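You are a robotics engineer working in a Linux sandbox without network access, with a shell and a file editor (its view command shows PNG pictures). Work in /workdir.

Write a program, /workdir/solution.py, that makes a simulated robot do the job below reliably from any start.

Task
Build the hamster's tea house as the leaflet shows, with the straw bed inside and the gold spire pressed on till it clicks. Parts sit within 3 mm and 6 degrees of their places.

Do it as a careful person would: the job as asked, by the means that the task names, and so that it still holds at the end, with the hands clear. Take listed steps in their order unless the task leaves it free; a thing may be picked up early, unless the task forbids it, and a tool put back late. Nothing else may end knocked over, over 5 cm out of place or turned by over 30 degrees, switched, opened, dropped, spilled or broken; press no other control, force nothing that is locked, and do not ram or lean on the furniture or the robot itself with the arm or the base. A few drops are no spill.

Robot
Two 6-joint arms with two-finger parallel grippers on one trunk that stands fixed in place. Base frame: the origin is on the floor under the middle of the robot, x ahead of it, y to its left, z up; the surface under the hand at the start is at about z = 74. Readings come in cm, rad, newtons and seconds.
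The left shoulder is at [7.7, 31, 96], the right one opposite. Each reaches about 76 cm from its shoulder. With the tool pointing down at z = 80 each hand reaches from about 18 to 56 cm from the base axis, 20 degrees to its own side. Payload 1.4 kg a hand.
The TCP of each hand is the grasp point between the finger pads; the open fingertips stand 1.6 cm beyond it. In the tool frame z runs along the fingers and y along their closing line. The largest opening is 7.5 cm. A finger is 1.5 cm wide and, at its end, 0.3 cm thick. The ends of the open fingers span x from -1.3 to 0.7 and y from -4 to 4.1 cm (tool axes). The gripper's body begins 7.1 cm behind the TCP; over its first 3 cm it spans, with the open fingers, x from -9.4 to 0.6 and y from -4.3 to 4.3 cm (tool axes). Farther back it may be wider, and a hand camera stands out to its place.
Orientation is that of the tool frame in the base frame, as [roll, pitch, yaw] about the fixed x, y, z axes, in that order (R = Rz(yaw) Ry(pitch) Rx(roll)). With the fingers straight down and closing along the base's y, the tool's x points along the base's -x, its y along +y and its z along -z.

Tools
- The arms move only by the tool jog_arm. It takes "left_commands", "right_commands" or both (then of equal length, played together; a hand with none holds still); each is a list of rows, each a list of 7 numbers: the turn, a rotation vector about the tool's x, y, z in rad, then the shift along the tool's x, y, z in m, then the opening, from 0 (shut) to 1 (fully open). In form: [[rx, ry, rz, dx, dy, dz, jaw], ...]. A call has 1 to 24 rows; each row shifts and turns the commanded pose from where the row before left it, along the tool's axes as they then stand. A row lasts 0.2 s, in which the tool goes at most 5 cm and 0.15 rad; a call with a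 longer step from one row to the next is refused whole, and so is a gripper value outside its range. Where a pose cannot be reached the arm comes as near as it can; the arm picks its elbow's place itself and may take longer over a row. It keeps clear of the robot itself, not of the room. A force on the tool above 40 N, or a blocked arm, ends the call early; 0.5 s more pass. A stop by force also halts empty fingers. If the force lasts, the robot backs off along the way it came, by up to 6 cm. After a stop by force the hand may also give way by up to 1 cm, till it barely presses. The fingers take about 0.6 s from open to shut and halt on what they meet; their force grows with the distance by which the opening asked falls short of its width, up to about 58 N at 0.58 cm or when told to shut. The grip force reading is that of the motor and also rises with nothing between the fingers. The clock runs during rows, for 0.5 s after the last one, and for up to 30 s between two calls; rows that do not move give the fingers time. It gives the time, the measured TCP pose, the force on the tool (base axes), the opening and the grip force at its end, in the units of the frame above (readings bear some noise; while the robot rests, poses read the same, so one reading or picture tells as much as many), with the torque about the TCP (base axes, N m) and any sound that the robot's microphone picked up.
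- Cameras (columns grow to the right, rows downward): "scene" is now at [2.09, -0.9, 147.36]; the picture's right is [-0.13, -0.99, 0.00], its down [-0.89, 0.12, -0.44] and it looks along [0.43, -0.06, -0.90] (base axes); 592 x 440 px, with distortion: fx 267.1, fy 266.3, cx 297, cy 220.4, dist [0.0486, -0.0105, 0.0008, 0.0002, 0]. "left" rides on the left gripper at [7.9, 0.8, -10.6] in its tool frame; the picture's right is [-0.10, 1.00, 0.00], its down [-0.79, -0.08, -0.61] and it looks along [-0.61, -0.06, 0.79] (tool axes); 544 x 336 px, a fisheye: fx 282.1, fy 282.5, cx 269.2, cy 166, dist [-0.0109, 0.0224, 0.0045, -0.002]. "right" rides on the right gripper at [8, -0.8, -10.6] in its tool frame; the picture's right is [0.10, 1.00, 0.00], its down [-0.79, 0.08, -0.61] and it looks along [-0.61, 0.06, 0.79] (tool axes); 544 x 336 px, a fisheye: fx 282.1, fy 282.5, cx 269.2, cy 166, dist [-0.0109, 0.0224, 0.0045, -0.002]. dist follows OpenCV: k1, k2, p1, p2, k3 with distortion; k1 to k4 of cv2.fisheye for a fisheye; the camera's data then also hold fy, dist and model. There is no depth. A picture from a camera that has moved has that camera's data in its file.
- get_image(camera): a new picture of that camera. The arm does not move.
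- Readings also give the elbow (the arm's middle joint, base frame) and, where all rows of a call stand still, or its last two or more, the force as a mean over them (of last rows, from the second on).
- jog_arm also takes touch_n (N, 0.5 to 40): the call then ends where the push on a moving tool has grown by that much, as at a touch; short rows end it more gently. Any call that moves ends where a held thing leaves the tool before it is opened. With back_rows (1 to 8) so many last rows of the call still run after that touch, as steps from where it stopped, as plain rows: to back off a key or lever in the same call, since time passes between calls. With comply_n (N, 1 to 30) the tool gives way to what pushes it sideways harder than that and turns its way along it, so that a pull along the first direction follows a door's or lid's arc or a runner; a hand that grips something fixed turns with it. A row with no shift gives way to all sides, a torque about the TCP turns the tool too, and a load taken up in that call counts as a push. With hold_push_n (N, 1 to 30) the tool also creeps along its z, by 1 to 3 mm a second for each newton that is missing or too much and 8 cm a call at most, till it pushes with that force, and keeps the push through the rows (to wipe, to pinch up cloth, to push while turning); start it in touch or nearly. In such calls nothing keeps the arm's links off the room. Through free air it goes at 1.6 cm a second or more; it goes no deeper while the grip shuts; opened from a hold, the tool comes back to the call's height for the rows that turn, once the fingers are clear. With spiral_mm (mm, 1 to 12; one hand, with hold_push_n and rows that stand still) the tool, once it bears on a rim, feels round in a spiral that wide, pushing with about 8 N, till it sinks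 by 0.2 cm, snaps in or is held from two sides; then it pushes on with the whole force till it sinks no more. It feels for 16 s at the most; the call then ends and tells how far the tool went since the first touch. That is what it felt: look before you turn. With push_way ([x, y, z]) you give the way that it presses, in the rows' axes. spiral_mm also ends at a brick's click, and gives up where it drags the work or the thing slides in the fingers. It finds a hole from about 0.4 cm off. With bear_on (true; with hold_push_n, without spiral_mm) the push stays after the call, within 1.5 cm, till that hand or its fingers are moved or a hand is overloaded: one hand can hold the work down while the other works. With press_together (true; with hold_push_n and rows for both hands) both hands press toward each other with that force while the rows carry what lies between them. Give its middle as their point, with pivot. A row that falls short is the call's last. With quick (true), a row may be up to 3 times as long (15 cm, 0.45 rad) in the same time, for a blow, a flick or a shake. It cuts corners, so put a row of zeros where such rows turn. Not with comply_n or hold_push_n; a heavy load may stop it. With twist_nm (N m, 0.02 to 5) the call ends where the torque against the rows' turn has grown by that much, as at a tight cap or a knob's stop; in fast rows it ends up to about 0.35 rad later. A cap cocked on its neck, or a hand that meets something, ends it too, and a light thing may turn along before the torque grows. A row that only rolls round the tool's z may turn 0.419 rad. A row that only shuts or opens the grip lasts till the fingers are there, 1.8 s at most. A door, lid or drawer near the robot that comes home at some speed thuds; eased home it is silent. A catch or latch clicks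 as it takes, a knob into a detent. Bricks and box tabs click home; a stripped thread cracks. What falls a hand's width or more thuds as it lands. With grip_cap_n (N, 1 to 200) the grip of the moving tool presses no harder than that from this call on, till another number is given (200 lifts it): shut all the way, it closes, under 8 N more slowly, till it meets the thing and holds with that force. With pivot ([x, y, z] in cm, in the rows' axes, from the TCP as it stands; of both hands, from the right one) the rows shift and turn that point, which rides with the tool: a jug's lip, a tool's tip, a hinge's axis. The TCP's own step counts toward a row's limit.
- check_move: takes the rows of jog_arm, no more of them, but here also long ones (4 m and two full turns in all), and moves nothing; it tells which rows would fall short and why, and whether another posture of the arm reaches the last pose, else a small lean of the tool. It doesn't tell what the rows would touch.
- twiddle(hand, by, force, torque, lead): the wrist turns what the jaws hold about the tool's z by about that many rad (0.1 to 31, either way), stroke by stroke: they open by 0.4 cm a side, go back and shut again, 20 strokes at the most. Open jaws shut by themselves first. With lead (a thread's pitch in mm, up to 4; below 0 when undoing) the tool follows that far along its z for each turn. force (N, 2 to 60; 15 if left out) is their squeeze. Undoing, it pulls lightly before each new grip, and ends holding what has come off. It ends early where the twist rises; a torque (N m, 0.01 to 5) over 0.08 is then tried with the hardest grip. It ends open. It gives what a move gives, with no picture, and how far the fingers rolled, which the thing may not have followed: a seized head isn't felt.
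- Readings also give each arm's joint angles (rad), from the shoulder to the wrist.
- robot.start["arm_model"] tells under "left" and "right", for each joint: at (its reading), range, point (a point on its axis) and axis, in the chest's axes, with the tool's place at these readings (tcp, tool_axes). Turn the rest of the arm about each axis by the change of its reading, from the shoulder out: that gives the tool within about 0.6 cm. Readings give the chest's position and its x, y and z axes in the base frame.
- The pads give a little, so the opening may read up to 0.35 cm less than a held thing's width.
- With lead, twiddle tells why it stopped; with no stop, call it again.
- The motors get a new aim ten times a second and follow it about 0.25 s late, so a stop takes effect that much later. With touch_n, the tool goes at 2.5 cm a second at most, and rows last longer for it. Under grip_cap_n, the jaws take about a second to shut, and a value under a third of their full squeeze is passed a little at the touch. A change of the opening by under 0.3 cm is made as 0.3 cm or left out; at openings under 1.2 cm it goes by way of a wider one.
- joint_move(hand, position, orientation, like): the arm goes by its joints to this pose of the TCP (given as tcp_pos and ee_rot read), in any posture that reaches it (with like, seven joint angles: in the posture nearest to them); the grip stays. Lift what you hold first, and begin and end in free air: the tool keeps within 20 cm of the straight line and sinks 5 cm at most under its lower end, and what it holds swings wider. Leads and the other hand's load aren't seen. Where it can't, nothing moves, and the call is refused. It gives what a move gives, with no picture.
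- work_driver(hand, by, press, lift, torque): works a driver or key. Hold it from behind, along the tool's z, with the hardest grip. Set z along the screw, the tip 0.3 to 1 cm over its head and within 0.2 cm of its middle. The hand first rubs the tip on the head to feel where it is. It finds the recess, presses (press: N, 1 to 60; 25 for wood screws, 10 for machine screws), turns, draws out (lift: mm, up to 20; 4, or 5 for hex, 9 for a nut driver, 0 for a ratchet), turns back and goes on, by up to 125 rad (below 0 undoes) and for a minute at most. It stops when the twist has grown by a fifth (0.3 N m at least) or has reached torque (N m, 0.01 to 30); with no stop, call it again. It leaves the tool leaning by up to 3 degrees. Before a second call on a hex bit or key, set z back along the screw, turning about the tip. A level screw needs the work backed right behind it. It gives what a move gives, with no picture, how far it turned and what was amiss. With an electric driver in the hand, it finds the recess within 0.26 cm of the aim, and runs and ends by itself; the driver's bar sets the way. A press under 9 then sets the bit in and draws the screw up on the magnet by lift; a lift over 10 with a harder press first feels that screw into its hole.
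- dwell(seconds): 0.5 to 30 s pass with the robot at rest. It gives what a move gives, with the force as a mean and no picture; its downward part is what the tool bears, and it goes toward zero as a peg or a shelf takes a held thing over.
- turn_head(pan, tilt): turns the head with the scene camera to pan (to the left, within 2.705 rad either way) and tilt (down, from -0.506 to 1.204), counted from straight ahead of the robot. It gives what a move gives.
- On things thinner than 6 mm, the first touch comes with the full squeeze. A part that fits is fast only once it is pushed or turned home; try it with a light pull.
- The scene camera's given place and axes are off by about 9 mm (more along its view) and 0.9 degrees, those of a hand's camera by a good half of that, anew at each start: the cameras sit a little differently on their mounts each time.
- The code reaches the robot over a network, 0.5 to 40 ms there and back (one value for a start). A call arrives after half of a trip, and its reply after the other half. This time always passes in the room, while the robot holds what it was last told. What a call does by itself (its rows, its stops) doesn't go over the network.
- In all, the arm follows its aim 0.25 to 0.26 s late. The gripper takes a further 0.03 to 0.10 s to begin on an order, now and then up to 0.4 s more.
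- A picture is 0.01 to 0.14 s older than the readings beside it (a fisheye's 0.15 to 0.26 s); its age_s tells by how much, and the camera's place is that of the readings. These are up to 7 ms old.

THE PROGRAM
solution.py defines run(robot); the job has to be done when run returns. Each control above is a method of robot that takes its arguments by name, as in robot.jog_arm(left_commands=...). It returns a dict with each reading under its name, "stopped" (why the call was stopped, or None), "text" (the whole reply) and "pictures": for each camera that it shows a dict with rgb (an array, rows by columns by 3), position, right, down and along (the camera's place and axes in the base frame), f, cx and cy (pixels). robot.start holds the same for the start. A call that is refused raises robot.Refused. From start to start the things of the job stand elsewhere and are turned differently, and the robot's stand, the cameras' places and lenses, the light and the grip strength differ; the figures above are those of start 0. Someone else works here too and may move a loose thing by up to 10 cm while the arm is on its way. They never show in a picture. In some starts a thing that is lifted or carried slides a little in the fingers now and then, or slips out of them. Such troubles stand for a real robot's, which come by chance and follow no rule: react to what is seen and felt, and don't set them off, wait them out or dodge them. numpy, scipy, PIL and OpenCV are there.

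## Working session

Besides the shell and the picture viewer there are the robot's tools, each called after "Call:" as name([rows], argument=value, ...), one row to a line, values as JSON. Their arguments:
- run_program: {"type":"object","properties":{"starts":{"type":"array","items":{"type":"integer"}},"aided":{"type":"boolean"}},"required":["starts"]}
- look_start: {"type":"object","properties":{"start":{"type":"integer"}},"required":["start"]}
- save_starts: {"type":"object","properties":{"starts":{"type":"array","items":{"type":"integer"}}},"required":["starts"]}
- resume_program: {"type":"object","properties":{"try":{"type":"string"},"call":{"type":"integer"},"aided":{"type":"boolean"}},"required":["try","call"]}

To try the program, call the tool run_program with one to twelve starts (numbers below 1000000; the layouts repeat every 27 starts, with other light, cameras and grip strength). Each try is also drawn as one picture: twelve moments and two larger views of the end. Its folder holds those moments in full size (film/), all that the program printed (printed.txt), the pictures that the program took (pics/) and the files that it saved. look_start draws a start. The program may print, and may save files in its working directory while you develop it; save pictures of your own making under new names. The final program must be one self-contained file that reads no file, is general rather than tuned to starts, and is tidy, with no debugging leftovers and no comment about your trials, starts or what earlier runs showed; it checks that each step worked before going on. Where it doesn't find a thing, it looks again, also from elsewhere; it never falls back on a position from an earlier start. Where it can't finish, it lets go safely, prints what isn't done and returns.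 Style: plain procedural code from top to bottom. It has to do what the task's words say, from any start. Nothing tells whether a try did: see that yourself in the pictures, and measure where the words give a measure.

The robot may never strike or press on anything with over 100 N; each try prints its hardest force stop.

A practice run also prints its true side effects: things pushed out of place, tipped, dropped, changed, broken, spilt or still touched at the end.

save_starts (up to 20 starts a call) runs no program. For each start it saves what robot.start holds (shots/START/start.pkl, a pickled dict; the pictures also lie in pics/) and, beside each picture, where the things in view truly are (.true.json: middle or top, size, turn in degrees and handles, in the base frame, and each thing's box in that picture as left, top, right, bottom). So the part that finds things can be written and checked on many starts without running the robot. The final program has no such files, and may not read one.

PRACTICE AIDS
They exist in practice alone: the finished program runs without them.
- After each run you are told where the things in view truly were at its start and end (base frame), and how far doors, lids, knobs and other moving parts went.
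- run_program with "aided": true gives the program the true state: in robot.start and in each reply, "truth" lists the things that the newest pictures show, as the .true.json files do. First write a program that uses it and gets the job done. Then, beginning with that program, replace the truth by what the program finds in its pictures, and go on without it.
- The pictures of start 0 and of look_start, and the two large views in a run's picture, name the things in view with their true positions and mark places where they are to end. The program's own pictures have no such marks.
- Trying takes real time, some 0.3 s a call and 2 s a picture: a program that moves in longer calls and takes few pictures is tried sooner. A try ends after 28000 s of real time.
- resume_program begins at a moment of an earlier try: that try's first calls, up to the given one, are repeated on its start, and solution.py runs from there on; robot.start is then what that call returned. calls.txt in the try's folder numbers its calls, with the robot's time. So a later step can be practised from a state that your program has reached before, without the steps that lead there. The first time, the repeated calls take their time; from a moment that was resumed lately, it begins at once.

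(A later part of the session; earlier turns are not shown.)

```bash
cd /workdir && cat src/p4_arm.py src/p5_plan.py
```

```text
# ---------------------------------------------------------------- where the hands truly are

FRICTION = np.array([10, 24, 19, 18, 16, 16]) * 1e-3  # how far a joint trails its command
PLAY = np.array([3.5, 3, 3, 1, 1, 1]) * 1e-3  # how far a link trails its motor
# An arm's faults: joint offsets, the place of its foot, the tool's turn and shift, and the sag of four joints.
FAULTS = np.r_[[0.04] * 6, [1.5] * 3, [0.01] * 3, [0.3] * 3, [0.015] * 4]
DRIFT = np.r_[[0.003] * 6, [0.04] * 3, [0.002] * 3, [0.03] * 3, [0] * 4]


class Trouble(Exception):
    """A step has not worked."""


def read_pose(reply, name):
    return Rotation.from_euler('xyz', reply[name + '_ee_rot']).as_matrix(), np.array(reply[name + '_tcp_pos'], float)


def camera_pose(picture):
    axes = np.array([picture['right'], picture['down'], picture['along']]).T
    return Rotation.from_matrix(axes).as_matrix(), np.array(picture['position'], float)


def new_arm(start, name, side):
    foot = np.array([6, 30 * side, 96.0])
    R, t = read_pose(start, name)
    q = inverse(R, t - foot)[0]
    tool = node()
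    return dict(name=name, side=side, foot=foot, q=q, motor=q, aim=(R, t - foot), push=np.zeros(6), jaw=1.0, held=None,
                width=0.0, lag=np.array([FRICTION, FRICTION]), stick=1.3 * np.array([FRICTION, FRICTION]),
                fault=np.zeros(19), doubt=np.diag(FAULTS ** 2), tool=tool, seen_at=q,
                eye=node(*chain(undo((R, t)), camera_pose(start['pictures'][name])), parent=tool),
                fingers=[node(model=m, parent=tool) for m in FINGERS],
                body=[node(model=m, parent=tool) for m in KNUCKLES + [PALM]])


def other(arm):
    return S['arms'][arm is S['arms'][0]]


def free_arms():
    return [arm for arm in S['arms'] if arm['held'] is None]


def bending(q, fault):
    _, lean, elbow, wrist, swing, _ = q.T
    fore, pitch, none = np.sin(lean + elbow - CRANK), lean + elbow + wrist, 0 * lean
    levers = [none, np.sin(lean) + 0.7 * fore, fore, np.sin(pitch), np.sin(swing) * np.cos(pitch), none]
    return fault[:6] + np.array(levers).T * [0, *fault[15:], 0]


def tool_pose(arm, q, fault=None):
    """The tool's pose in the board's frame at these joint readings."""
    fault = arm['fault'] if fault is None else fault
    R, t = forward(q + bending(q, fault))
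    return R @ rotm(fault[9:12]), arm['foot'] + fault[6:9] + t + R @ fault[12:15]


def joints_for(arm, pose):
    """The joint readings that put the tool in a pose, and the room (about cm) that is left to the arm's limits."""
    fault = arm['fault']
    R = pose[0] @ rotm(-fault[9:12])
    bent, stretch = inverse(R, pose[1] - R @ fault[12:15] - arm['foot'] - fault[6:9])
    q = bent - bending(bent - bending(bent, fault), fault)
    return q, np.minimum(stretch, 20 * np.minimum(q - Q_LOW, Q_HIGH - q).min(-1))


def difference(goal, pose, point=np.zeros(3)):
    """The shift of a point of the tool, and the turn, that lead from a pose to the goal."""
    return np.r_[goal[1] - pose[1] + (goal[0] - pose[0]) @ point, rotv(goal[0] @ pose[0].T)]


def uncertainty(arm):
    """How the tool's pose depends on the faults, the faults' covariance after the last moves, and the pose's."""
    q, fault = arm['q'], arm['fault']
    pose = tool_pose(arm, q)
    slopes = np.array([difference(tool_pose(arm, q, fault + 1e-4 * axis), pose) for axis in np.eye(19)]).T * 1e4
    doubt = arm['doubt'] + np.diag(DRIFT ** 2) * np.clip(np.abs(q - arm['seen_at']).max() * 5, 0.3, 1.5)
    return slopes, doubt, slopes @ doubt @ slopes.T


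def learn(arm):
    """Takes the tool's pose, as just fitted to a picture, into the estimate of the arm's faults (a Kalman step)."""
    slopes, doubt, expected = uncertainty(arm)
    gain = doubt @ slopes.T @ np.linalg.inv(expected)
    for _ in range(3):
        arm['fault'] = arm['fault'] + gain @ difference(world(arm['tool']), tool_pose(arm, arm['q']))
    arm['doubt'] = doubt - gain @ slopes @ doubt + gain @ arm['tool']['cover'] @ gain.T
    arm['seen_at'] = arm['q']


def take_readings(reply):
    S['reply'] = reply
    for arm in S['arms']:
        R, t = read_pose(reply, arm['name'])
        arm['motor'] = inverse(R, t - arm['foot'])[0]
        arm['q'] = np.clip(arm['q'], arm['motor'] - PLAY, arm['motor'] + PLAY)
        arm['tool']['R'], arm['tool']['t'] = tool_pose(arm, arm['q'])
        arm['gap'] = reply[arm['name'] + '_finger_gap']
        for piece, side in zip(arm['fingers'] + arm['body'], SIGNS * 2):
            piece['t'] = side * arm['gap'] / 2 * Y


# ---------------------------------------------------------------- moving the arms

def holding(arm):
    return -0.45 < arm['gap'] - arm['width'] < 0.25 and arm['gap'] > 0.12


def anchor(arm):
    """Sets the commanded pose to where the arm is. After that it is known, as rows only ever add to it."""
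    R, t = forward(arm['motor'])
    try:
        take_readings(S['robot'].joint_move(hand=arm['name'], position=(t + arm['foot']).tolist(),
                                            orientation=Rotation.from_matrix(R).as_euler('xyz').tolist(),
                                            like=list(S['reply'][arm['name'] + '_joint angles'])))
    except S['robot'].Refused:
        return
    arm['aim'], arm['push'] = (R, t), np.zeros(6)


def command(arm, targets, **options):
    """Sends joint targets, a row or more for each. Tells whether they were all played."""
    rows = []
    R0, t0 = arm['aim']
    for q in targets:
        R, t = forward(np.clip(q, Q_LOW, Q_HIGH))
        count = int(max(np.linalg.norm(rotv(R0.T @ R)) / 0.145, np.linalg.norm(t - t0) / 4.8)) + 1
        for left in range(count, 0, -1):  # the robot takes rows to four decimals
            turn, shift = np.round(rotv(R0.T @ R) / left, 4), np.round((t - t0) @ R0 / left / 100, 4)
            rows.append([*turn.tolist(), *shift.tolist(), float(arm['jaw'])])
            R0, t0 = R0 @ rotm(turn), t0 + R0 @ shift * 100
    for first in range(0, len(rows), 24):
        reply = S['robot'].jog_arm(**{arm['name'] + '_commands': rows[first:first + 24]}, **options)
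        take_readings(reply)
        S['heard'] += str(reply.get('heard'))
        if reply['stopped'] or 'out of reach' in reply['text']:
            log('STOP', arm['name'], reply['stopped'], [l for l in reply['text'].split('\n') if 'reach' in l])  #D
            arm['aim'] = forward(arm['motor'])
            anchor(arm)
            break
    else:
        arm['aim'] = R0, t0
    if arm['held'] is not None and not holding(arm):
        raise Trouble('the %s has slipped from the fingers' % arm['held']['kind']['name'])
    return arm['aim'][1] is t0


def lag_for(arm, step):
    return np.sign(step) * np.where(step > 0, arm['lag'][1], arm['lag'][0])


def follow(arm, path):
    """Runs through a path of joint readings, each joint led by as much as it trails."""
    targets, last, lead, run_up = [], arm['q'], np.zeros(6), np.zeros(6)
    for q in path:
        step = q - last
        run_up = np.where(step * run_up > 0, run_up + step, step)
        lead = np.where(np.abs(run_up) > 2e-3, lag_for(arm, step), 0)
        targets.append(q + lead)
        last = q
    if not command(arm, targets + targets[-1:] * 2 + [path[-1]]):
        return False
    for j in np.flatnonzero(np.abs(run_up) > 0.03):
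        way = int(run_up[j] > 0)
        trailed = (targets[-1][j] - arm['q'][j]) * np.sign(run_up[j])
        arm['lag'][way, j] += 0.4 * (np.clip(trailed, 0.3 * FRICTION[j], 1.7 * FRICTION[j]) - arm['lag'][way, j])
    arm['push'] = np.zeros(6)
    log(arm['name'], 'follow', len(path), 'dq', ((arm['q'] - path[-1]) * 1e3).round(), 't', arm['tool']['t'].round(2))  #D
    return True


def rest(arm, rows=2):
    """Takes the strain off the joints, so that they stand still."""
    arm['push'] = np.zeros(6)
    return command(arm, [arm['motor']] * rows)


def set_jaws(arm, opening, **options):
    arm['jaw'] = min(opening / 7.5, 1.0)
    arm['push'] = np.zeros(6)
    command(arm, [arm['motor']] * (5 if opening else 11), **options)


def joint_slopes(arm, point):
    """How a point of the tool shifts, and how the tool turns, with each joint."""
    pose = tool_pose(arm, arm['q'])
    return np.array([difference(tool_pose(arm, arm['q'] + 1e-4 * axis), pose, point) for axis in np.eye(6)]).T * 1e4


def joint_step(arm, goal, point, slack):
    """The step of as few and as light joints as will bring a point of the tool within slack of the goal.
    Slack is sideways (cm), along the shoulder's arc (cm of height), in lean and in yaw (degrees)."""
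    pose, slopes = tool_pose(arm, arm['q']), joint_slopes(arm, point)
    scale = np.diag([slack[0], slack[0], 0, *np.radians([slack[2], slack[2], slack[3]])])
    scale[:, 2] = slopes[:, 1] / slopes[2, 1] * slack[1]
    slopes, miss = np.linalg.solve(scale, slopes), np.linalg.solve(scale, difference(goal, pose, point))
    step = np.zeros(6)
    if np.abs(miss).max() > 1:
        for joints in ([1], [3, 4], [3, 4, 5], [1, 3, 4, 5], [0, 1, 3, 4, 5], [1, 2, 3, 4, 5], [0, 1, 2, 3, 4, 5]):
            step[:] = 0
            step[joints] = np.linalg.lstsq(slopes[:, joints], miss, rcond=None)[0]
            if np.abs(miss - slopes @ step).max() < 0.75:
                break
        effect = np.abs(slopes * step).max(0)
        step[effect < min(0.4, effect.max())] = 0
    log('    miss', miss.round(1), 'step', (step * 1e3).round(), 'push', (arm['push'] * 1e3).round())  #D
    return step


def nudge(arm, step, hardest):
    """Commands a small step. A joint that friction has held back gets pushed a little harder each time."""
    way = np.sign(step)
    push = np.where(way == np.sign(arm['push']), np.abs(arm['push']) + 2e-3, 0.8 * np.abs(lag_for(arm, step)))
    arm['push'] = way * np.minimum(push, hardest * FRICTION)
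    if not command(arm, [np.where(way == 0, arm['motor'], arm['q'] + step + arm['push'])] * 2):
        raise Trouble('the arm was stopped')


def tap(arm, step):
    """Moves joints by a small step with a short pulse, which ends before a joint that breaks free can run on."""
    before, way = arm['motor'], np.sign(step)
    step = np.abs(arm['q'] + step + way * PLAY - before) * np.abs(way)
    step *= 0.014 / max(step.max(), 0.014)
    sides = (way > 0).astype(int), np.arange(6)
    arm['push'] = np.zeros(6)
    if not command(arm, [before + way * (arm['stick'][sides] + step / 0.5), before]):
        raise Trouble('the arm was stopped')
    short = np.clip(step - way * (arm['motor'] - before), -0.006, 0.006) * np.abs(way)
    arm['stick'][sides] = np.clip(arm['stick'][sides] + 0.8 * short, 0.5 * FRICTION, 3 * FRICTION)


def trim(arm, goal, point, slack, tries=12):
    """Brings a point of the tool to rest within slack of the goal, in free air."""
    for _ in range(tries):
        step = joint_step(arm, goal, point, slack)
        if not step.any():
            return True
        if np.abs(step).max() < 0.03:
            tap(arm, step)
        elif not follow(arm, [arm['q'] + step * share for share in (0.4, 0.8, 1)]):
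            raise Trouble('the arm was stopped')
    return False


# ---------------------------------------------------------------- keeping clear

def balls(arm, q):
    """Middles and radii of balls that cover the arm and its camera; the last four cover the hand."""
    shoulder, elbow, pitch_joint, yaw_joint, t, wrist, R = links(q + bending(q, arm['fault']))
    middles = [*np.linspace(shoulder, elbow, 4), *np.linspace(elbow, pitch_joint, 5)[1:], yaw_joint,
               yaw_joint + 6.5 * wrist[:, 0], t + R @ (arm['eye']['t'] + [0.7, 0, -0.9]), t + R @ [3.5, 0, -12.3],
               *(t + np.array([[-4.4, 0, -12], [-4, 0, -6.5], [-1.5, 0, -3], [0, 0, 0]]) @ R.T)]
    radii = [4.5] * 8 + [4, 4, 2, 1.5, 4, 7, 5, 4]
    return np.array(middles) + arm['foot'] + arm['fault'][6:9], np.array(radii)


def hand_points(arm, q, opening):
    """Balls on the hand (of no size) and round the arm: middles, radii and the berth that each should be given."""
    finger = FINGER_SKIN + opening / 2 * Y
    points = np.vstack([finger, finger * [1, -1, 1], PALM_SKIN])
    R, t = tool_pose(arm, q)
    middles, radii = (values[4:-4] for values in balls(arm, q))
    return (np.vstack([points @ R.T + t, middles]), np.r_[np.zeros(len(points)), radii],
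            np.r_[np.clip(0.22 - 0.07 * points[:, 2], 0, 0.7), np.full(len(radii), 0.7)])


def clearance(points, radii, things):
    """How far each ball stays from the things, up to 3 cm."""
    gaps = np.full(len(points), 3.0)
    for thing in things:
        R, t = world(thing)
        model, local = thing['model'], (points - t) @ R
        near = np.maximum(model['lo'].min(0) - local, local - model['hi'].max(0)).max(1) < radii + gaps
        if near.any():
            gaps[near] = np.minimum(gaps[near], outside(model, local[near]) - radii[near])
    return gaps


def arms_apart(arm, q, other_q=None):
    (a, ra), (b, rb) = balls(arm, q), balls(other(arm), other(arm)['q'] if other_q is None else other_q)
    return (cdist(a, b) - ra[:, None] - rb).min()


def obstacles(*but):
    return [thing for thing in S['things'] + S['room'] if not any(thing is b for b in but)]


def platform(arm, q):
    """The robot's own body where the arm believes it to be, at these joint readings."""
    R, t = forward(q)
    return node(*chain(tool_pose(arm, q), undo((R, t + arm['foot']))), PLATFORM)


def room_at(arm, q, opening, things):
    """The clearance of the hand, and of what it holds, from these things."""
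    points, radii, berth = hand_points(arm, q, opening)
    radii = radii + berth
    if arm['held'] is not None:
        R, t = chain(tool_pose(arm, q), (arm['held']['R'], arm['held']['t']))
        load = arm['held']['kind']['skin'] @ R.T + t
        points, radii = np.vstack([points, load]), np.r_[radii, np.zeros(len(load))]
    return min(clearance(points, radii, things).min(), 2 + clearance(points, radii, [platform(arm, q)]).min() * 2)


def paced(path, speed):
    """Spreads rows over a path of joint readings, `speed` cm to a row and slower at both ends."""
    path = np.array(path)
    poses = [forward(q) for q in path]
    lengths = [max(np.linalg.norm(b[1] - a[1]), 30 * np.linalg.norm(rotv(b[0] @ a[0].T)), 1e-6) for a, b in zip(poses, poses[1:])]
    along = np.r_[0, np.cumsum(lengths)]
    marks = [along[-1]]
    while marks[-1] > 0:
        marks.append(marks[-1] - min(speed, 0.5 * len(marks), 0.7 + 0.6 * marks[-1]))
    return [np.array([np.interp(mark, along, column) for column in path.T]) for mark in marks[-2::-1]]


def straight(arm, start, end):
    """Joint readings along the straight line between two poses of the tool."""
    turn = rotv(end[0] @ start[0].T)
    count = int(np.linalg.norm(end[1] - start[1])) + 2
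    return [joints_for(arm, (rotm(turn * k) @ start[0], start[1] + (end[1] - start[1]) * k))[0] for k in np.linspace(0, 1, count)]


def glide(arm, goal, speed=1.5):
    if not follow(arm, paced(straight(arm, world(arm['tool']), goal), speed)):
        raise Trouble('the arm was stopped')


def raised(arm, pose, height):
    """Joint readings from a pose up to a height. Where the arm is too short for that, the tool leans outward."""
    path, lean = [], 0.0
    out = unit((pose[1] - arm['foot'] - arm['fault'][6:9]) * [1, 1, 0])
    for z in np.linspace(pose[1][2], max(height, pose[1][2]), int(max(height - pose[1][2], 0) / 1.5) + 2):
        while True:
            q, spare = joints_for(arm, (rotm(np.cross(out, Z) * lean) @ pose[0], np.r_[pose[1][:2], z]))
            if spare > 0.6 or lean > 0.7 or not path:
                break
            lean += 0.04
        path.append(np.clip(q, Q_LOW + 0.03, Q_HIGH - 0.03))
    return path


def route(arm, goal):
    """A path to the goal: up, across at the least height that clears everything well, and down. None if there is none."""
    start, things = world(arm['tool']), obstacles(arm['held'])
    near = np.linalg.norm(goal[1][:2] - start[1][:2]) < 4 and degrees_between(goal[0][:, 0], start[0][:, 0]) < 20
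    things += [] if near else [node(model=LOW_AIR)]
    best, lowest = (-9, None), min(start[1][2], goal[1][2])
    for height in np.arange(lowest, 38, 2.0):
        up, down = raised(arm, start, height), raised(arm, goal, height)[::-1]
        across = list(np.linspace(up[-1], down[0], int(np.abs(down[0] - up[-1]).max() / 0.05) + 2))
        room = 2.0
        for q in across[::-1]:
            room = min(room, room_at(arm, q, max(arm['gap'], 7.5 * arm['jaw']), things))
            if room <= best[0]:
                break
        if room > best[0]:
            best = room, up + across + down
        if room >= 2:
            break
    return best[1] if best[0] > 0.7 else None


LOW_AIR = shape([(box(-22, 22, -55, 50, -2, 3.5), ANY)])  # loose parts may lie anywhere in here


def parked(arm):
    return DOWN, arm['foot'] + arm['fault'][6:9] + [20, 15 * arm['side'], 3]


def crosses(arm, path):
    """Whether a path comes too near to the other arm."""
    return min(arms_apart(arm, q) for q in path) < min(4, arms_apart(arm, arm['q']) - 0.5)


def travel(arm, goal):
    """Takes the tool to a pose in free air; the other arm makes way if it has to."""
    for _ in range(3):
        path = route(arm, goal)
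        if path is not None and other(arm)['held'] is None and crosses(arm, path):
            park(other(arm))
        if path is None:
            raise Trouble('there is no free way for the %s hand' % arm['name'])
        if follow(arm, paced(path, 3.5)):
            return anchor(arm)
    raise Trouble('the %s arm was stopped on its way' % arm['name'])


def park(arm):
    if np.linalg.norm(arm['tool']['t'] - parked(arm)[1]) > 3:
        path = route(arm, parked(arm))
        if path is None or not follow(arm, paced(path, 3.5)):
            raise Trouble('the %s arm cannot withdraw' % arm['name'])


# ---------------------------------------------------------------- choosing grips and viewpoints

HOVER = 2.0  # how high a part is held over the mouth of its seat while the cameras look
FOLDED = 2.28  # with the elbow bent farther than this, the hand may meet its own arm


def strain(arm, poses, height):
    """How awkward it is for the arm to work at these poses of the tool and at a height over them."""
    q, spare = joints_for(arm, poses)
    spare = np.minimum(spare, joints_for(arm, lifted(poses, height))[1] + 0.35)
    lean = np.degrees(np.arccos(np.clip(-poses[0][..., 2, 2], -1, 1)))
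    cost = (np.maximum(lean - 15, 0) / 25) ** 2 + np.maximum(3 - spare, 0) ** 2 / 3 + np.maximum(poses[0][..., 2, 0], -0.2)
    cost += q ** 2 @ [0, 0, 0, 0, 0.1, 0.05] + 20 * np.maximum(q[..., 2] - FOLDED, 0)
    return np.where((spare > 0.9) & (lean < 78), cost, np.inf)


def finger_room(arm, pose, part, width, around):
    """How cramped it is for the hand to come straight down on a part and shut, and the opening that is best for that."""
    path = [joints_for(arm, lifted(pose, height))[0] for height in (0, 1.5, 3, 5)]
    best = np.inf, None
    for slack in (2.2, 1.2, 0.8):
        room, opening = 2.5, min(width + slack, 7.5)
        for q, gap in [(path[0], width + 0.4)] + [(q, opening) for q in path]:
            points, radii, berth = hand_points(arm, q, gap)
            room = min(room, (clearance(points, radii, around) / berth).min(), 3 * room_at(arm, q, gap, []) - 5)
            if room < 0.45 or clearance(points, radii, [part]).min() < 0.1:
                if gap < opening:
                    return best
                break
        else:
            best = min(best, (0.7 * (2.2 - slack) + 2.5 - room + 6 * max(1 - room, 0), opening))
            if room > 2:
                break
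    return best


def grip_options(part, seats):
    """Each way (cost, arm, number of the hold, seat) to hold the part such that an arm reaches it and one of the seats."""
    sort, options = part['kind'], []
    turns, points, _, dislikes = sort['holds']
    poses = chain(world(part), (turns, points))
    for arm in part.get('arms', free_arms()):
        first = strain(arm, poses, 4) + dislikes
        for failed, R in part['failures']:
            first += 2 * (failed is arm) * ((poses[0] * R).sum((1, 2)) > 2.8)
        numbers = np.flatnonzero(first < np.inf)
        for seat in seats:
            poses_there = chain(seat, (turns[numbers], points[numbers]))
            costs = first[numbers] + strain(arm, poses_there, seat[2] + HOVER) + 0.8 * seat[3]
            if sort is SPIRE and seat[2]:
                costs[poses_there[0][:, 2, 2] > -0.76] = np.inf  # too oblique for pressing
            options += [(cost, arm, number, seat) for cost, number in zip(costs, numbers) if cost < np.inf]
    return sorted(options, key=lambda option: option[0])


def plan_grip(part, seats, worst=np.inf):
    """The best grip with room for the fingers at both ends: `hold` is the tool's pose in the part's frame."""
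    sort, best, around, known = part['kind'], None, obstacles(part, part.get('for')), {}
    for cost, arm, number, seat in grip_options(part, seats)[:1500]:
        if cost >= worst:
            break
        R, point, width, _ = (column[number] for column in sort['holds'])
        for bite in sort['bites']:
            hold, key = (R, point - (FINGER_END - bite) * R[:, 2]), (arm['name'], number, bite)
            if key not in known:
                known[key] = finger_room(arm, chain(world(part), hold), part, width, around)
            total = cost + known[key][0] + 1.5 * (1 - bite / sort['bites'][0])
            if total < worst:
                total += 0.6 * finger_room(arm, chain(seat, hold), node(*seat[:2], sort['model']), width, around)[0]
            if total < worst:
                worst = total
                best = dict(arm=arm, hold=hold, point=point, width=width, opening=known[key][1], seat=seat, cost=total)
    return best


def seats_at(sort, pose, depth, drop=0.0):
    """A seat is a pose to let the part go in, how deep it has gone in by then, and how far it has yet to slide down.
    These are all that look alike."""
    return [(pose[0] @ rz(2 * np.pi * k / sort['turns']), pose[1] + drop * Z, depth - drop, drop) for k in range(sort['turns'])]


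def any_grip(part, worst=np.inf):
    """The best grip on a part as it lies, wherever it is to go."""
    return plan_grip(part, seats_at(part['kind'], world(part), 0)[:1], worst)


def bearings(part):
    """How the fingertips can bear on a part to draw it clear: their place, opening and closing lines, and the way to go.
    They go astride a spire that lies too near an edge, and on top of a bed that leans over the mat's."""
    R, t = world(part)
    if part['kind'] is SPIRE and R[2, 2] < 0.5:
        body, across = SPIRE['skin'] @ R.T + t, unit(np.cross(R[:, 2], Z))
        way = max((across, -across), key=lambda way: clearance(body + way + 2 * Z, 2 + 0 * body[:, 0], obstacles(part)).sum())
        return [(np.r_[(t + 0.65 * R[:, 2])[:2], body[:, 2].min() + 0.65 + np.sqrt(0.75 ** 2 - (opening / 2) ** 2)],
                 opening, [across, -across], way) for opening in (1.4, 1.1, 0.7)]
    if part['kind'] is BED and R[2, 2] < 0.98:
        uphill = unit(R[:, 2] * [-1, -1, 0])
        return [(np.r_[(t + 1.5 * uphill)[:2], 1.05], 0.7, [rz(k * np.pi / 12)[0] for k in range(24)], 1.8 * uphill)]
    return []


def plan_draw(part):
    """The easiest of the bearings that leaves the hand room all the way, or None."""
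    around = obstacles(part)
    for tips, opening, closings, way in bearings(part):
        turns = [rotm(lean * line) @ np.array([np.cross(line, -Z), line, -Z]).T for line in closings for lean in (0, -0.2, 0.2)]
        options = [(strain(arm, (R, tips), 4) + 100 * (1 + R[2, 2]), arm, (R, tips - FINGER_END * R[:, 2]))
                   for arm in free_arms() for R in turns]
        for cost, arm, (R, t) in sorted((option for option in options if option[0] < np.inf), key=lambda option: option[0]):
            path = straight(arm, (R, t), (R, t + way))
            rooms = [clearance(points, radii, around) / berth for points, radii, berth in (hand_points(arm, q, opening) for q in path)]
            least = 0.1 if part['kind'] is SPIRE and opening < 1 else 0.7
            if np.min(rooms) > least and min(room_at(arm, q, opening, []) for q in path) > 2:
                return dict(arm=arm, hold=chain(undo(world(part)), (R, t)), opening=opening, way=way, cost=cost, seat=world(part))
    return None


def on_mat(sort, R, spot):
    """The pose of a part that is turned so and touches the mat, with its middle over a spot."""
    t = spot - R @ sort['middle']
    return R, t - (sort['model']['points'] @ R[2] + t[2]).min() * Z


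def stations(part):
    """Where a part can be set down to be gripped anew: the pose that it then has, and the seats that lead to it."""
    sort, found = part['kind'], []
    others = [thing for thing in S['things'] if thing is not part and thing is not part.get('for') and thing['parent'] is None]
    for R, t in sort['holders']:
        if clearance(sort['skin'] + t, 0 * sort['skin'][:, 0], others[2:]).min() > 0.3:
            found.append(((R, t), seats_at(sort, (R, t), 1.0)))
    if found and world(part)[0][2, 2] > 0.9:
        return found
    under, disc = ground(np.zeros(3), 42, others), lathe(*[(r, 0) for r in np.linspace(0.3, sort['radius'] + 0.7, 8)], n=32)
    spots = [np.array([x, y, 0.0]) for x in np.arange(-12, 13, 4) for y in np.arange(-36, 37, 4)]
    spots = [spot for spot in spots if np.abs(under(np.clip(spot + disc, -42, 42))).max() < 0.1]
    spots.sort(key=lambda spot: abs(abs(spot[1]) - 14) + 0.5 * abs(spot[0] + 6))
    for spot in spots[:8] + spots[8:32:4]:
        for face, turns in sort['rests'][:2]:
            for yaw in np.arange(0, 2 * np.pi / turns - 0.01, np.pi / 4):
                pose = on_mat(sort, rz(yaw) @ face, spot)
                seats = seats_at(sort, pose, 0)
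                for tilt in (-sort['rocks'], sort['rocks']) if face is UPRIGHT and sort['rocks'] else ():
                    seats += [(*on_mat(sort, seat[0] @ ry(tilt), spot), 0, 0) for seat in seats[:sort['turns']]]
                found.append((pose, seats))
    return found


def plan_move(part, seats, stops):
    """The first grip of the easiest way to one of the seats, with so many stops at most to grip the part anew."""
    best = plan_grip(part, seats) if stops == 0 else plan_move(part, seats, stops - 1)
    if stops == 0 or (not any_grip(part) if best is None else best['cost'] < 6 or stops > 1):
        return best
    ways = []
    for pose, leading in stations(part):
        there = dict(part, R=pose[0], t=pose[1], failures=[], **{'for': part.get('for', part)})
        first, second = grip_options(part, leading), grip_options(there, seats)
        if first and (second or stops > 1):
            ways.append((first[0][0] + (second[0][0] if second else 0), there, leading))
    for least, there, leading in sorted(ways, key=lambda way: way[0])[:20]:
        worst = np.inf if best is None else best['cost'] - 3
        first = plan_grip(part, leading, worst) if least < worst else None
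        second = first and plan_move(there, seats, stops - 1)
        if second and first['cost'] + second['cost'] < worst:
            best = dict(first, cost=first['cost'] + second['cost'] + 3)
            if stops > 1:
                break
    return best


def looking_at(arm, point, distance, heading, slope):
    """The tool's pose in which its camera sees a point, just clear of the fingertips, from this direction."""
    sight = unit(arm['eye']['R'] @ [0, -0.27, 1])
    R = rz(heading) @ ry(slope - np.arctan2(sight[2], -sight[0])) @ DOWN
    return R, point - R @ (arm['eye']['t'] + distance * sight)


def viewpoint(arm, points, things, distances, slopes, across=None, other_q=None):
    """A pose from which the hand's camera sees the points well, if need be from across another line of sight."""
    middle, here, options = points.mean(0), world(arm['tool']), []
    for heading in np.radians(np.arange(-135, 136, 15)):
        for slope in np.radians(slopes):
            for distance in distances:
                pose = looking_at(arm, middle, distance, heading, slope)
                q, spare = joints_for(arm, pose)
                if spare > 1.5 and q[2] < FOLDED and (other_q is None or min(arms_apart(arm, q, o) for o in other_q) > 6):
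                    cost = 0.02 * distance + 0.05 * q[5] ** 2 + 0.003 * np.linalg.norm(pose[1] - here[1])
                    cost += 0.3 * abs(slope - np.radians(slopes[0]))
                    cost += 0 if across is None else np.cos(heading - np.arctan2(across[1], across[0])) ** 2
                    options.append((cost, pose, q))
    best, least = None, np.inf
    for cost, pose, q in sorted(options, key=lambda option: option[0]):
        if cost >= least:
            break
        eye = pose[1] + pose[0] @ arm['eye']['t']
        distance = np.linalg.norm(points - eye, axis=1)
        cost += 1.5 * np.mean(cast(things, eye, (points - eye) / distance[:, None])[0] < distance - 0.5)
        if cost < least and room_at(arm, q, 7.5, obstacles() + [node(model=LOW_AIR)]) > 2.2:
            path = [] if other_q is None else route(arm, pose)
            if other_q is None or path is not None and not crosses(arm, path):
                best, least = pose, cost
    return best
```

```bash
cd /workdir && cat src/p8_place.py src/dev.py
```

```text
# ---------------------------------------------------------------- putting in place

SHOULDER = np.eye(6)[1]
STIFFNESS = np.array([80, 80, 80, 10, 10, 10]) * 100.0  # N cm per rad


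def over(arm, seat, height=0.0):
    """The tool's pose that has the held part at this height over the seat."""
    return chain(lifted(seat, height), undo((arm['held']['R'], arm['held']['t'])))


def lead_point(arm):
    """The point of the held part that meets the seat first, in the tool's frame."""
    return arm['held']['R'] @ arm['held']['kind']['entry'] + arm['held']['t']


def height_over(arm, seat):
    return -difference(over(arm, seat), world(arm['tool']), lead_point(arm))[2]


def seat_for(arm, seats):
    """The seat that is easiest to reach with the part as it is held, or None."""
    part = arm['held']
    costs = [strain(arm, over(arm, seat), seat[2] + HOVER) + 0.8 * seat[3] for seat in seats]
    for k in np.argsort(costs)[:40]:
        there = node(*seats[k][:2], part['model'])
        if costs[k] < np.inf and finger_room(arm, over(arm, seats[k]), there, arm['width'], obstacles(part))[0] < np.inf:
            return seats[k]
    return None


def watch(arm, seat):
    """Brings the other hand to where its camera sees the held part go into the seat, across the holder's own view."""
    part, watcher = arm['held'], other(arm)
    sort = part['kind']
    if watcher['held'] is not None:
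        return [arm]
    poses = [over(arm, seat, height) for height in (0, seat[2] + HOVER)]
    entry = seat[1] + sort['entry'] + seat[2] * Z
    points = entry + np.array([[x, y, z] for x in SIGNS for y in SIGNS for z in (0.3, 1.5)]) * [sort['span'], sort['span'], 1]
    pose = viewpoint(watcher, points, obstacles(part) + arm['fingers'] + arm['body'], (24, 28, 33, 39), (35, 25, 45, 55, 15),
                     entry - world(arm['eye'])[1], [joints_for(arm, pose)[0] for pose in poses])
    log('watch', pose and show(pose))  #D
    if pose is None:
        return [arm]
    travel(watcher, pose)
    if watcher['gap'] < 6:
        set_jaws(watcher, 7.5)
    return [arm, watcher]


def look_at_load(arms, scale):
    """Finds how the part sits between the pads, where it may have slid or swivelled."""
    part = arms[0]['held']
    spread = leeway((0.2, 0.04, 0.2), (0.8, 4, 3 if part['kind'] is TOP_ROOF else 0.8))
    return look(arms, part, scale * spread, Z, 4 + 8 * scale)[0]


def on_arc(arm, seat, height):
    """The tool's pose at a height over a seat's mouth, on the arc by which the shoulder alone lowers the part into it."""
    q = joints_for(arm, over(arm, seat, seat[2] - 0.05))[0]
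    rate = difference(tool_pose(arm, q + 1e-3 * SHOULDER), tool_pose(arm, q), lead_point(arm))[2] * 1e3
    return tool_pose(arm, q + (height + 0.05) / rate * SHOULDER)


def line_up(arms, seat, height, coarse):
    """Brings the held part to a height over its seat's mouth, as the cameras see it."""
    arm = arms[0]
    slack = np.array([0.09 if coarse else 0.06, 0.2, 1.0, np.clip(4 / arm['held']['kind']['span'], 0.6, 2)])
    for turn in range(6):
        goal, point = over(arm, seat, seat[2] + height) if coarse else on_arc(arm, seat, height), lead_point(arm)
        log('line up', coarse, turn, difference(goal, world(arm['tool']), point) * [1, 1, 1, 57, 57, 57])  #D
        if turn and not joint_step(arm, goal, point, 1.5 * slack).any():
            return
        if turn == 0 and height_over(arm, seat) > seat[2] + height + 1:
            glide(arm, lifted(goal, 0.3), 0.8)
        trim(arm, goal, point, slack * [1, 1, 1.3, 1] if turn else slack * [1.6, 1, 0.7, 1])
        look_at_load(arms, 0.4)


def lower(arm, seat):
    """Lets the held part down, by small taps till it has entered the seat and then with a light push.
    Gives the height at which it has come to rest."""
    point, stick = lead_point(arm), arm['stick'].copy()
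    stalled, least = 0, np.inf
    while stalled < 6:
        height = height_over(arm, seat)
        stalled, least = stalled + 1 if height > least - 0.03 else 0, min(least, height)
        log('  lower', height, difference(over(arm, seat), world(arm['tool']), point) * [1, 1, 1, 57, 57, 57], 'F', S['reply'][arm['name'] + '_contact_force'])  #D
        if height < 0.03:
            break
        if height > seat[2] - 0.25:
            tap(arm, joint_step(arm, on_arc(arm, seat, height - seat[2] - 0.14), point, (0.12, 0.05, 2, 2)))
        else:
            goal = over(arm, seat, max(height - (0.35 if height > seat[2] - 0.8 or height < 1 else 0.8), -0.15))
            nudge(arm, joint_step(arm, goal, point, (0.15, 0.1, 1.5, 1.5)), 2.0)
    arm['stick'] = stick
    return height


def clicked():
    return 'snap' in S['heard'] or 'click' in S['heard']


def unhand(arm):
    """Opens the fingers where they are."""
    part, arm['held'] = arm['held'], None
    rest(arm)
    if part is not None:
        attach(part, None)
    set_jaws(arm, max(arm['gap'], arm['width']) + 1.2)


def grip_higher(arm):
    """Shifts the fingers up a part that stands in its seat, if they reach so low that they would bear on its base."""
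    part = arm['held']
    R, t = world(part)
    lowest = ((hand_points(arm, arm['q'], arm['gap'])[0] - t) @ R[:, 2]).min()
    log('lowest', lowest)  #D
    if lowest < 0.2:
        unhand(arm)
        trim(arm, lifted(world(arm['tool']), 0.55 - lowest), FINGER_END * Z, (0.08, 0.1, 2, 2))
        attach(part, arm['tool'])
        arm['held'] = part
        set_jaws(arm, 0)


def press(arm, seat):
    """Pushes the held part straight down, harder and harder. Tells whether it has clicked."""
    if not clicked():
        grip_higher(arm)
    for force in range(4, 28, 2):
        give = -force * joint_slopes(arm, lead_point(arm))[2] / STIFFNESS
        if clicked() or not command(arm, [arm['motor'] + give + np.clip(give, -FRICTION, FRICTION)] * 2):
            break
        log('  press', force, height_over(arm, seat), difference(over(arm, seat), world(arm['tool']), lead_point(arm)) * [1, 1, 1, 57, 57, 57], 'F', S['reply'][arm['name'] + '_contact_force'], clicked())  #D
    rest(arm)
    return clicked()


def insert(arms, seat):
    """Lines the held part up and lowers it. Where it catches on the rim, it is lifted and tried a little to the side."""
    arm, S['heard'], mouth = arms[0], '', seat[2]
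    pins = arm['held']['kind']['pins'] * (mouth > 1)
    for aside in [np.zeros(3)] * 2 + list(lathe((0.1, 0), n=6)[[0, 3, 1, 4, 2, 5]]):
        aimed = (seat[0], seat[1] + aside, mouth, seat[3])
        if pins:
            line_up(arms, aimed, pins + 0.4, True)
        line_up(arms, aimed, 0.45, False)
        lower(arm, aimed)
        look_at_load(arms, 0.4)
        height = height_over(arm, seat)
        log('lowered', height, difference(seat, world(arm['held'])) * [1, 1, 1, 57, 57, 57])  #D
        if press(arm, seat) if arm['held']['kind'] is SPIRE and height < seat[2] - 0.12 else height < max(0.18, 0.1 * seat[2]):
            return
        mouth = np.clip(height, seat[2], seat[2] + 0.3)
        glide(arm, lifted(world(arm['tool']), max(mouth + pins + 1 - height, 0.5)), 0.5)
        anchor(arm)
        look_at_load(arms, 1)
    raise Trouble('the %s does not go in' % arm['held']['kind']['name'])


def let_go(arm):
    unhand(arm)
    glide(arm, lifted(world(arm['tool']), 4), 0.8)


def set_down(arm, seat):
    """Puts the held part on the mat."""
    part = arm['held']
    look_at_load([arm], 1)
    glide(arm, over(arm, seat, 0.8), 0.8)
    trim(arm, over(arm, seat, 0.5), lead_point(arm), (0.3, 0.2, 1.5, 3))
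    lower(arm, seat)
    let_go(arm)
    if not recheck(arm, part, True):
        raise Trouble('the %s has rolled away' % part['kind']['name'])


def sits(arms, part, seat):
    """Whether the cameras see a part in its place, and not stuck on its way down."""
    home = part['R'], part['t'] = lifted(seat, -seat[3])
    views, share = look(arms, part, leeway(0.1, 1.2), home[1])
    for height in np.arange(seat[3], 0.3, -0.4):
        best, part['R'], part['t'] = dict(part), *lifted(home, height)
        stuck = fit_widening(part, views, [part], leeway(0.12, 1.2), part['t'], 6, 3, (1,))
        log('  stuck at', height, stuck, part['t'][2] - home[1][2])  #D
        if stuck > share + 0.1:
            share = stuck
        else:
            part.update(best)
    miss = difference(home, world(part))
    log('placed', share, miss * [1, 1, 1, 57, 57, 57])  #D
    part['fixed'] = share > 0.2
    return share > 0.2 and np.linalg.norm(miss[:3]) < 0.28 and np.degrees(np.linalg.norm(miss[3:])) < 4


def place(arm, seat, base):
    """Takes the held part to a seat, which is on the board or on a base, and sees that it stays there."""
    part = arm['held']
    travel(arm, over(arm, seat, seat[2] + HOVER))
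    if not seat[2]:
        return set_down(arm, seat)
    arms = watch(arm, seat)
    views = look_at_load(arms, 1)
    if base is not None:
        on_base = chain(undo(world(base)), seat)
        fit_widening(base, views, [base], leeway((0.1, 0.1, 0.05), (0.5, 0.5, 1)), base['t'], 6, 3, (1,))
        seat = (*chain(world(base), on_base), *seat[2:])
    insert(arms, seat)
    let_go(arm)
    if not sits(arms, part, seat):
        glide(arm, lifted(world(arm['tool']), 3), 1.5)
        if not sits(arms, part, seat):
            raise Trouble('the %s has not stayed in its place' % part['kind']['name'])
# ---- development aids (never in the final file)
import time, pickle, io, base64, os, traceback
np.set_printoptions(precision=2, suppress=True, linewidth=200)
DEV = dict(n=0, rec=[], t=0, t0=time.time(), cpu0=time.process_time(), out=None, snaps=True, dir='.')
def log(*a):
    if DEV['out'] is None: DEV['out'] = open(os.path.join(DEV['dir'], 'log.txt'), 'w')
    DEV['out'].write('[%d] ' % DEV['n'] + ' '.join('%.2f' % x if isinstance(x, (float, np.floating)) else str(x) for x in a) + '\n'); DEV['out'].flush()
def _names():
    out = {}
    for k, v in globals().items():
        if k.isupper() and k not in ('S', 'DEV'):
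                out[k] = v
                if 'model' in v: out[k + '.model'] = v['model']
            elif isinstance(v, list) and v and isinstance(v[0], dict):
                for i, w in enumerate(v): out['%s.%d' % (k, i)] = w
    return out
def dumps(x):
    ids = {id(v): k for k, v in _names().items()}
    class P(pickle.Pickler):
        def persistent_id(s, o): return ids.get(id(o))
    b = io.BytesIO(); P(b).dump(x); return b.getvalue()
def loads(b):
    names = _names()
    class U(pickle.Unpickler):
        def persistent_load(s, k): return names[k]
    return U(io.BytesIO(b)).load()
def slim(r):
    r = {k: v for k, v in r.items() if k not in ('arm_model',)}
    r['pictures'] = {c: {k: v for k, v in p.items() if k != 'rgb'} for c, p in (r.get('pictures') or {}).items()}
    return r
def checkpoint(label):
    log('=====', label, 'robot t', DEV['t'], 'real', time.time() - DEV['t0'], 'cpu', time.process_time() - DEV['cpu0'])
    if DEV['snaps']:
        st = {k: v for k, v in S.items() if k not in ('robot', 'views')}; st['reply'] = slim(st['reply'])
        open(os.path.join(DEV['dir'], 'ck_%04d.pkl' % DEV['n']), 'wb').write(dumps(st))
        flush()
def flush():
    if DEV.get('looks'): pickle.dump(DEV['looks'], open(os.path.join(DEV['dir'], 'looks.pkl'), 'wb'))
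    if DEV['rec']: pickle.dump(DEV['rec'], open(os.path.join(DEV['dir'], 'rec.pkl'), 'wb'))
class Recorder:
    def __init__(s, robot):
        s.r = robot; s.start = robot.start; s.Refused = robot.Refused
        DEV['rec'].append((DEV['n'], 'start', {}, slim(robot.start)))
    def __getattr__(s, name):
        def call(**k):
            DEV['n'] += 1
            if time.time() - DEV['t0'] > DEV.get('limit', 3300): raise TimeoutError('dev limit')
            try: r = getattr(s.r, name)(**k)
            except s.Refused as e:
                DEV['rec'].append((DEV['n'], name, k, str(e))); log('REFUSED', name, e); raise
            DEV['rec'].append((DEV['n'], name, k, slim(r))); DEV['t'] = r.get('t', DEV['t'])
            if r.get('truth'): DEV['truth'] = r['truth']
            return r
        return call
def overlay(view, lines, job=0, sc=2):
    im = cv2.resize(np.clip(view['rgb'], 0, 255).astype('u1')[..., ::-1], None, fx=sc, fy=sc, interpolation=cv2.INTER_CUBIC)
    if lines is not None:
        for i in np.flatnonzero(lines['job'] == job) if 'job' in lines else range(len(lines['pixel'])):
            p = (lines['pixel'][i] + .5) * sc - .5
            c = (255, 255, 0) if 'met' not in lines else (0, 255, 0) if lines['met'][i] else (255, 0, 255) if lines['clear'][i] else (255, 100, 0)
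            cv2.circle(im, (int(round(p[0] * 16)), int(round(p[1] * 16))), 14, c, -1, cv2.LINE_AA, 4)
    return im[::-1, ::-1].copy() if view['lens']['model'] == 'fisheye' else im
def snap(views, lines, label=''):
    if DEV['snaps']:
        DEV.setdefault('looks', []).append((DEV['n'], [world(v) for v in views], [(t['kind']['name'] if 'kind' in t else '', *world(t), t['parent'] is not None) for t in sights()], dict(S['gain'])))
        for j, v in enumerate(views):
            cv2.imwrite(os.path.join(DEV['dir'], 'o_%04d_%s%d.jpg' % (DEV['n'], label, j)), overlay(v, lines, j), [1, 80])
def show(pose):
    return 't %s r %s' % (pose[1].round(2), np.degrees(rotv(pose[0])).round(1))
```

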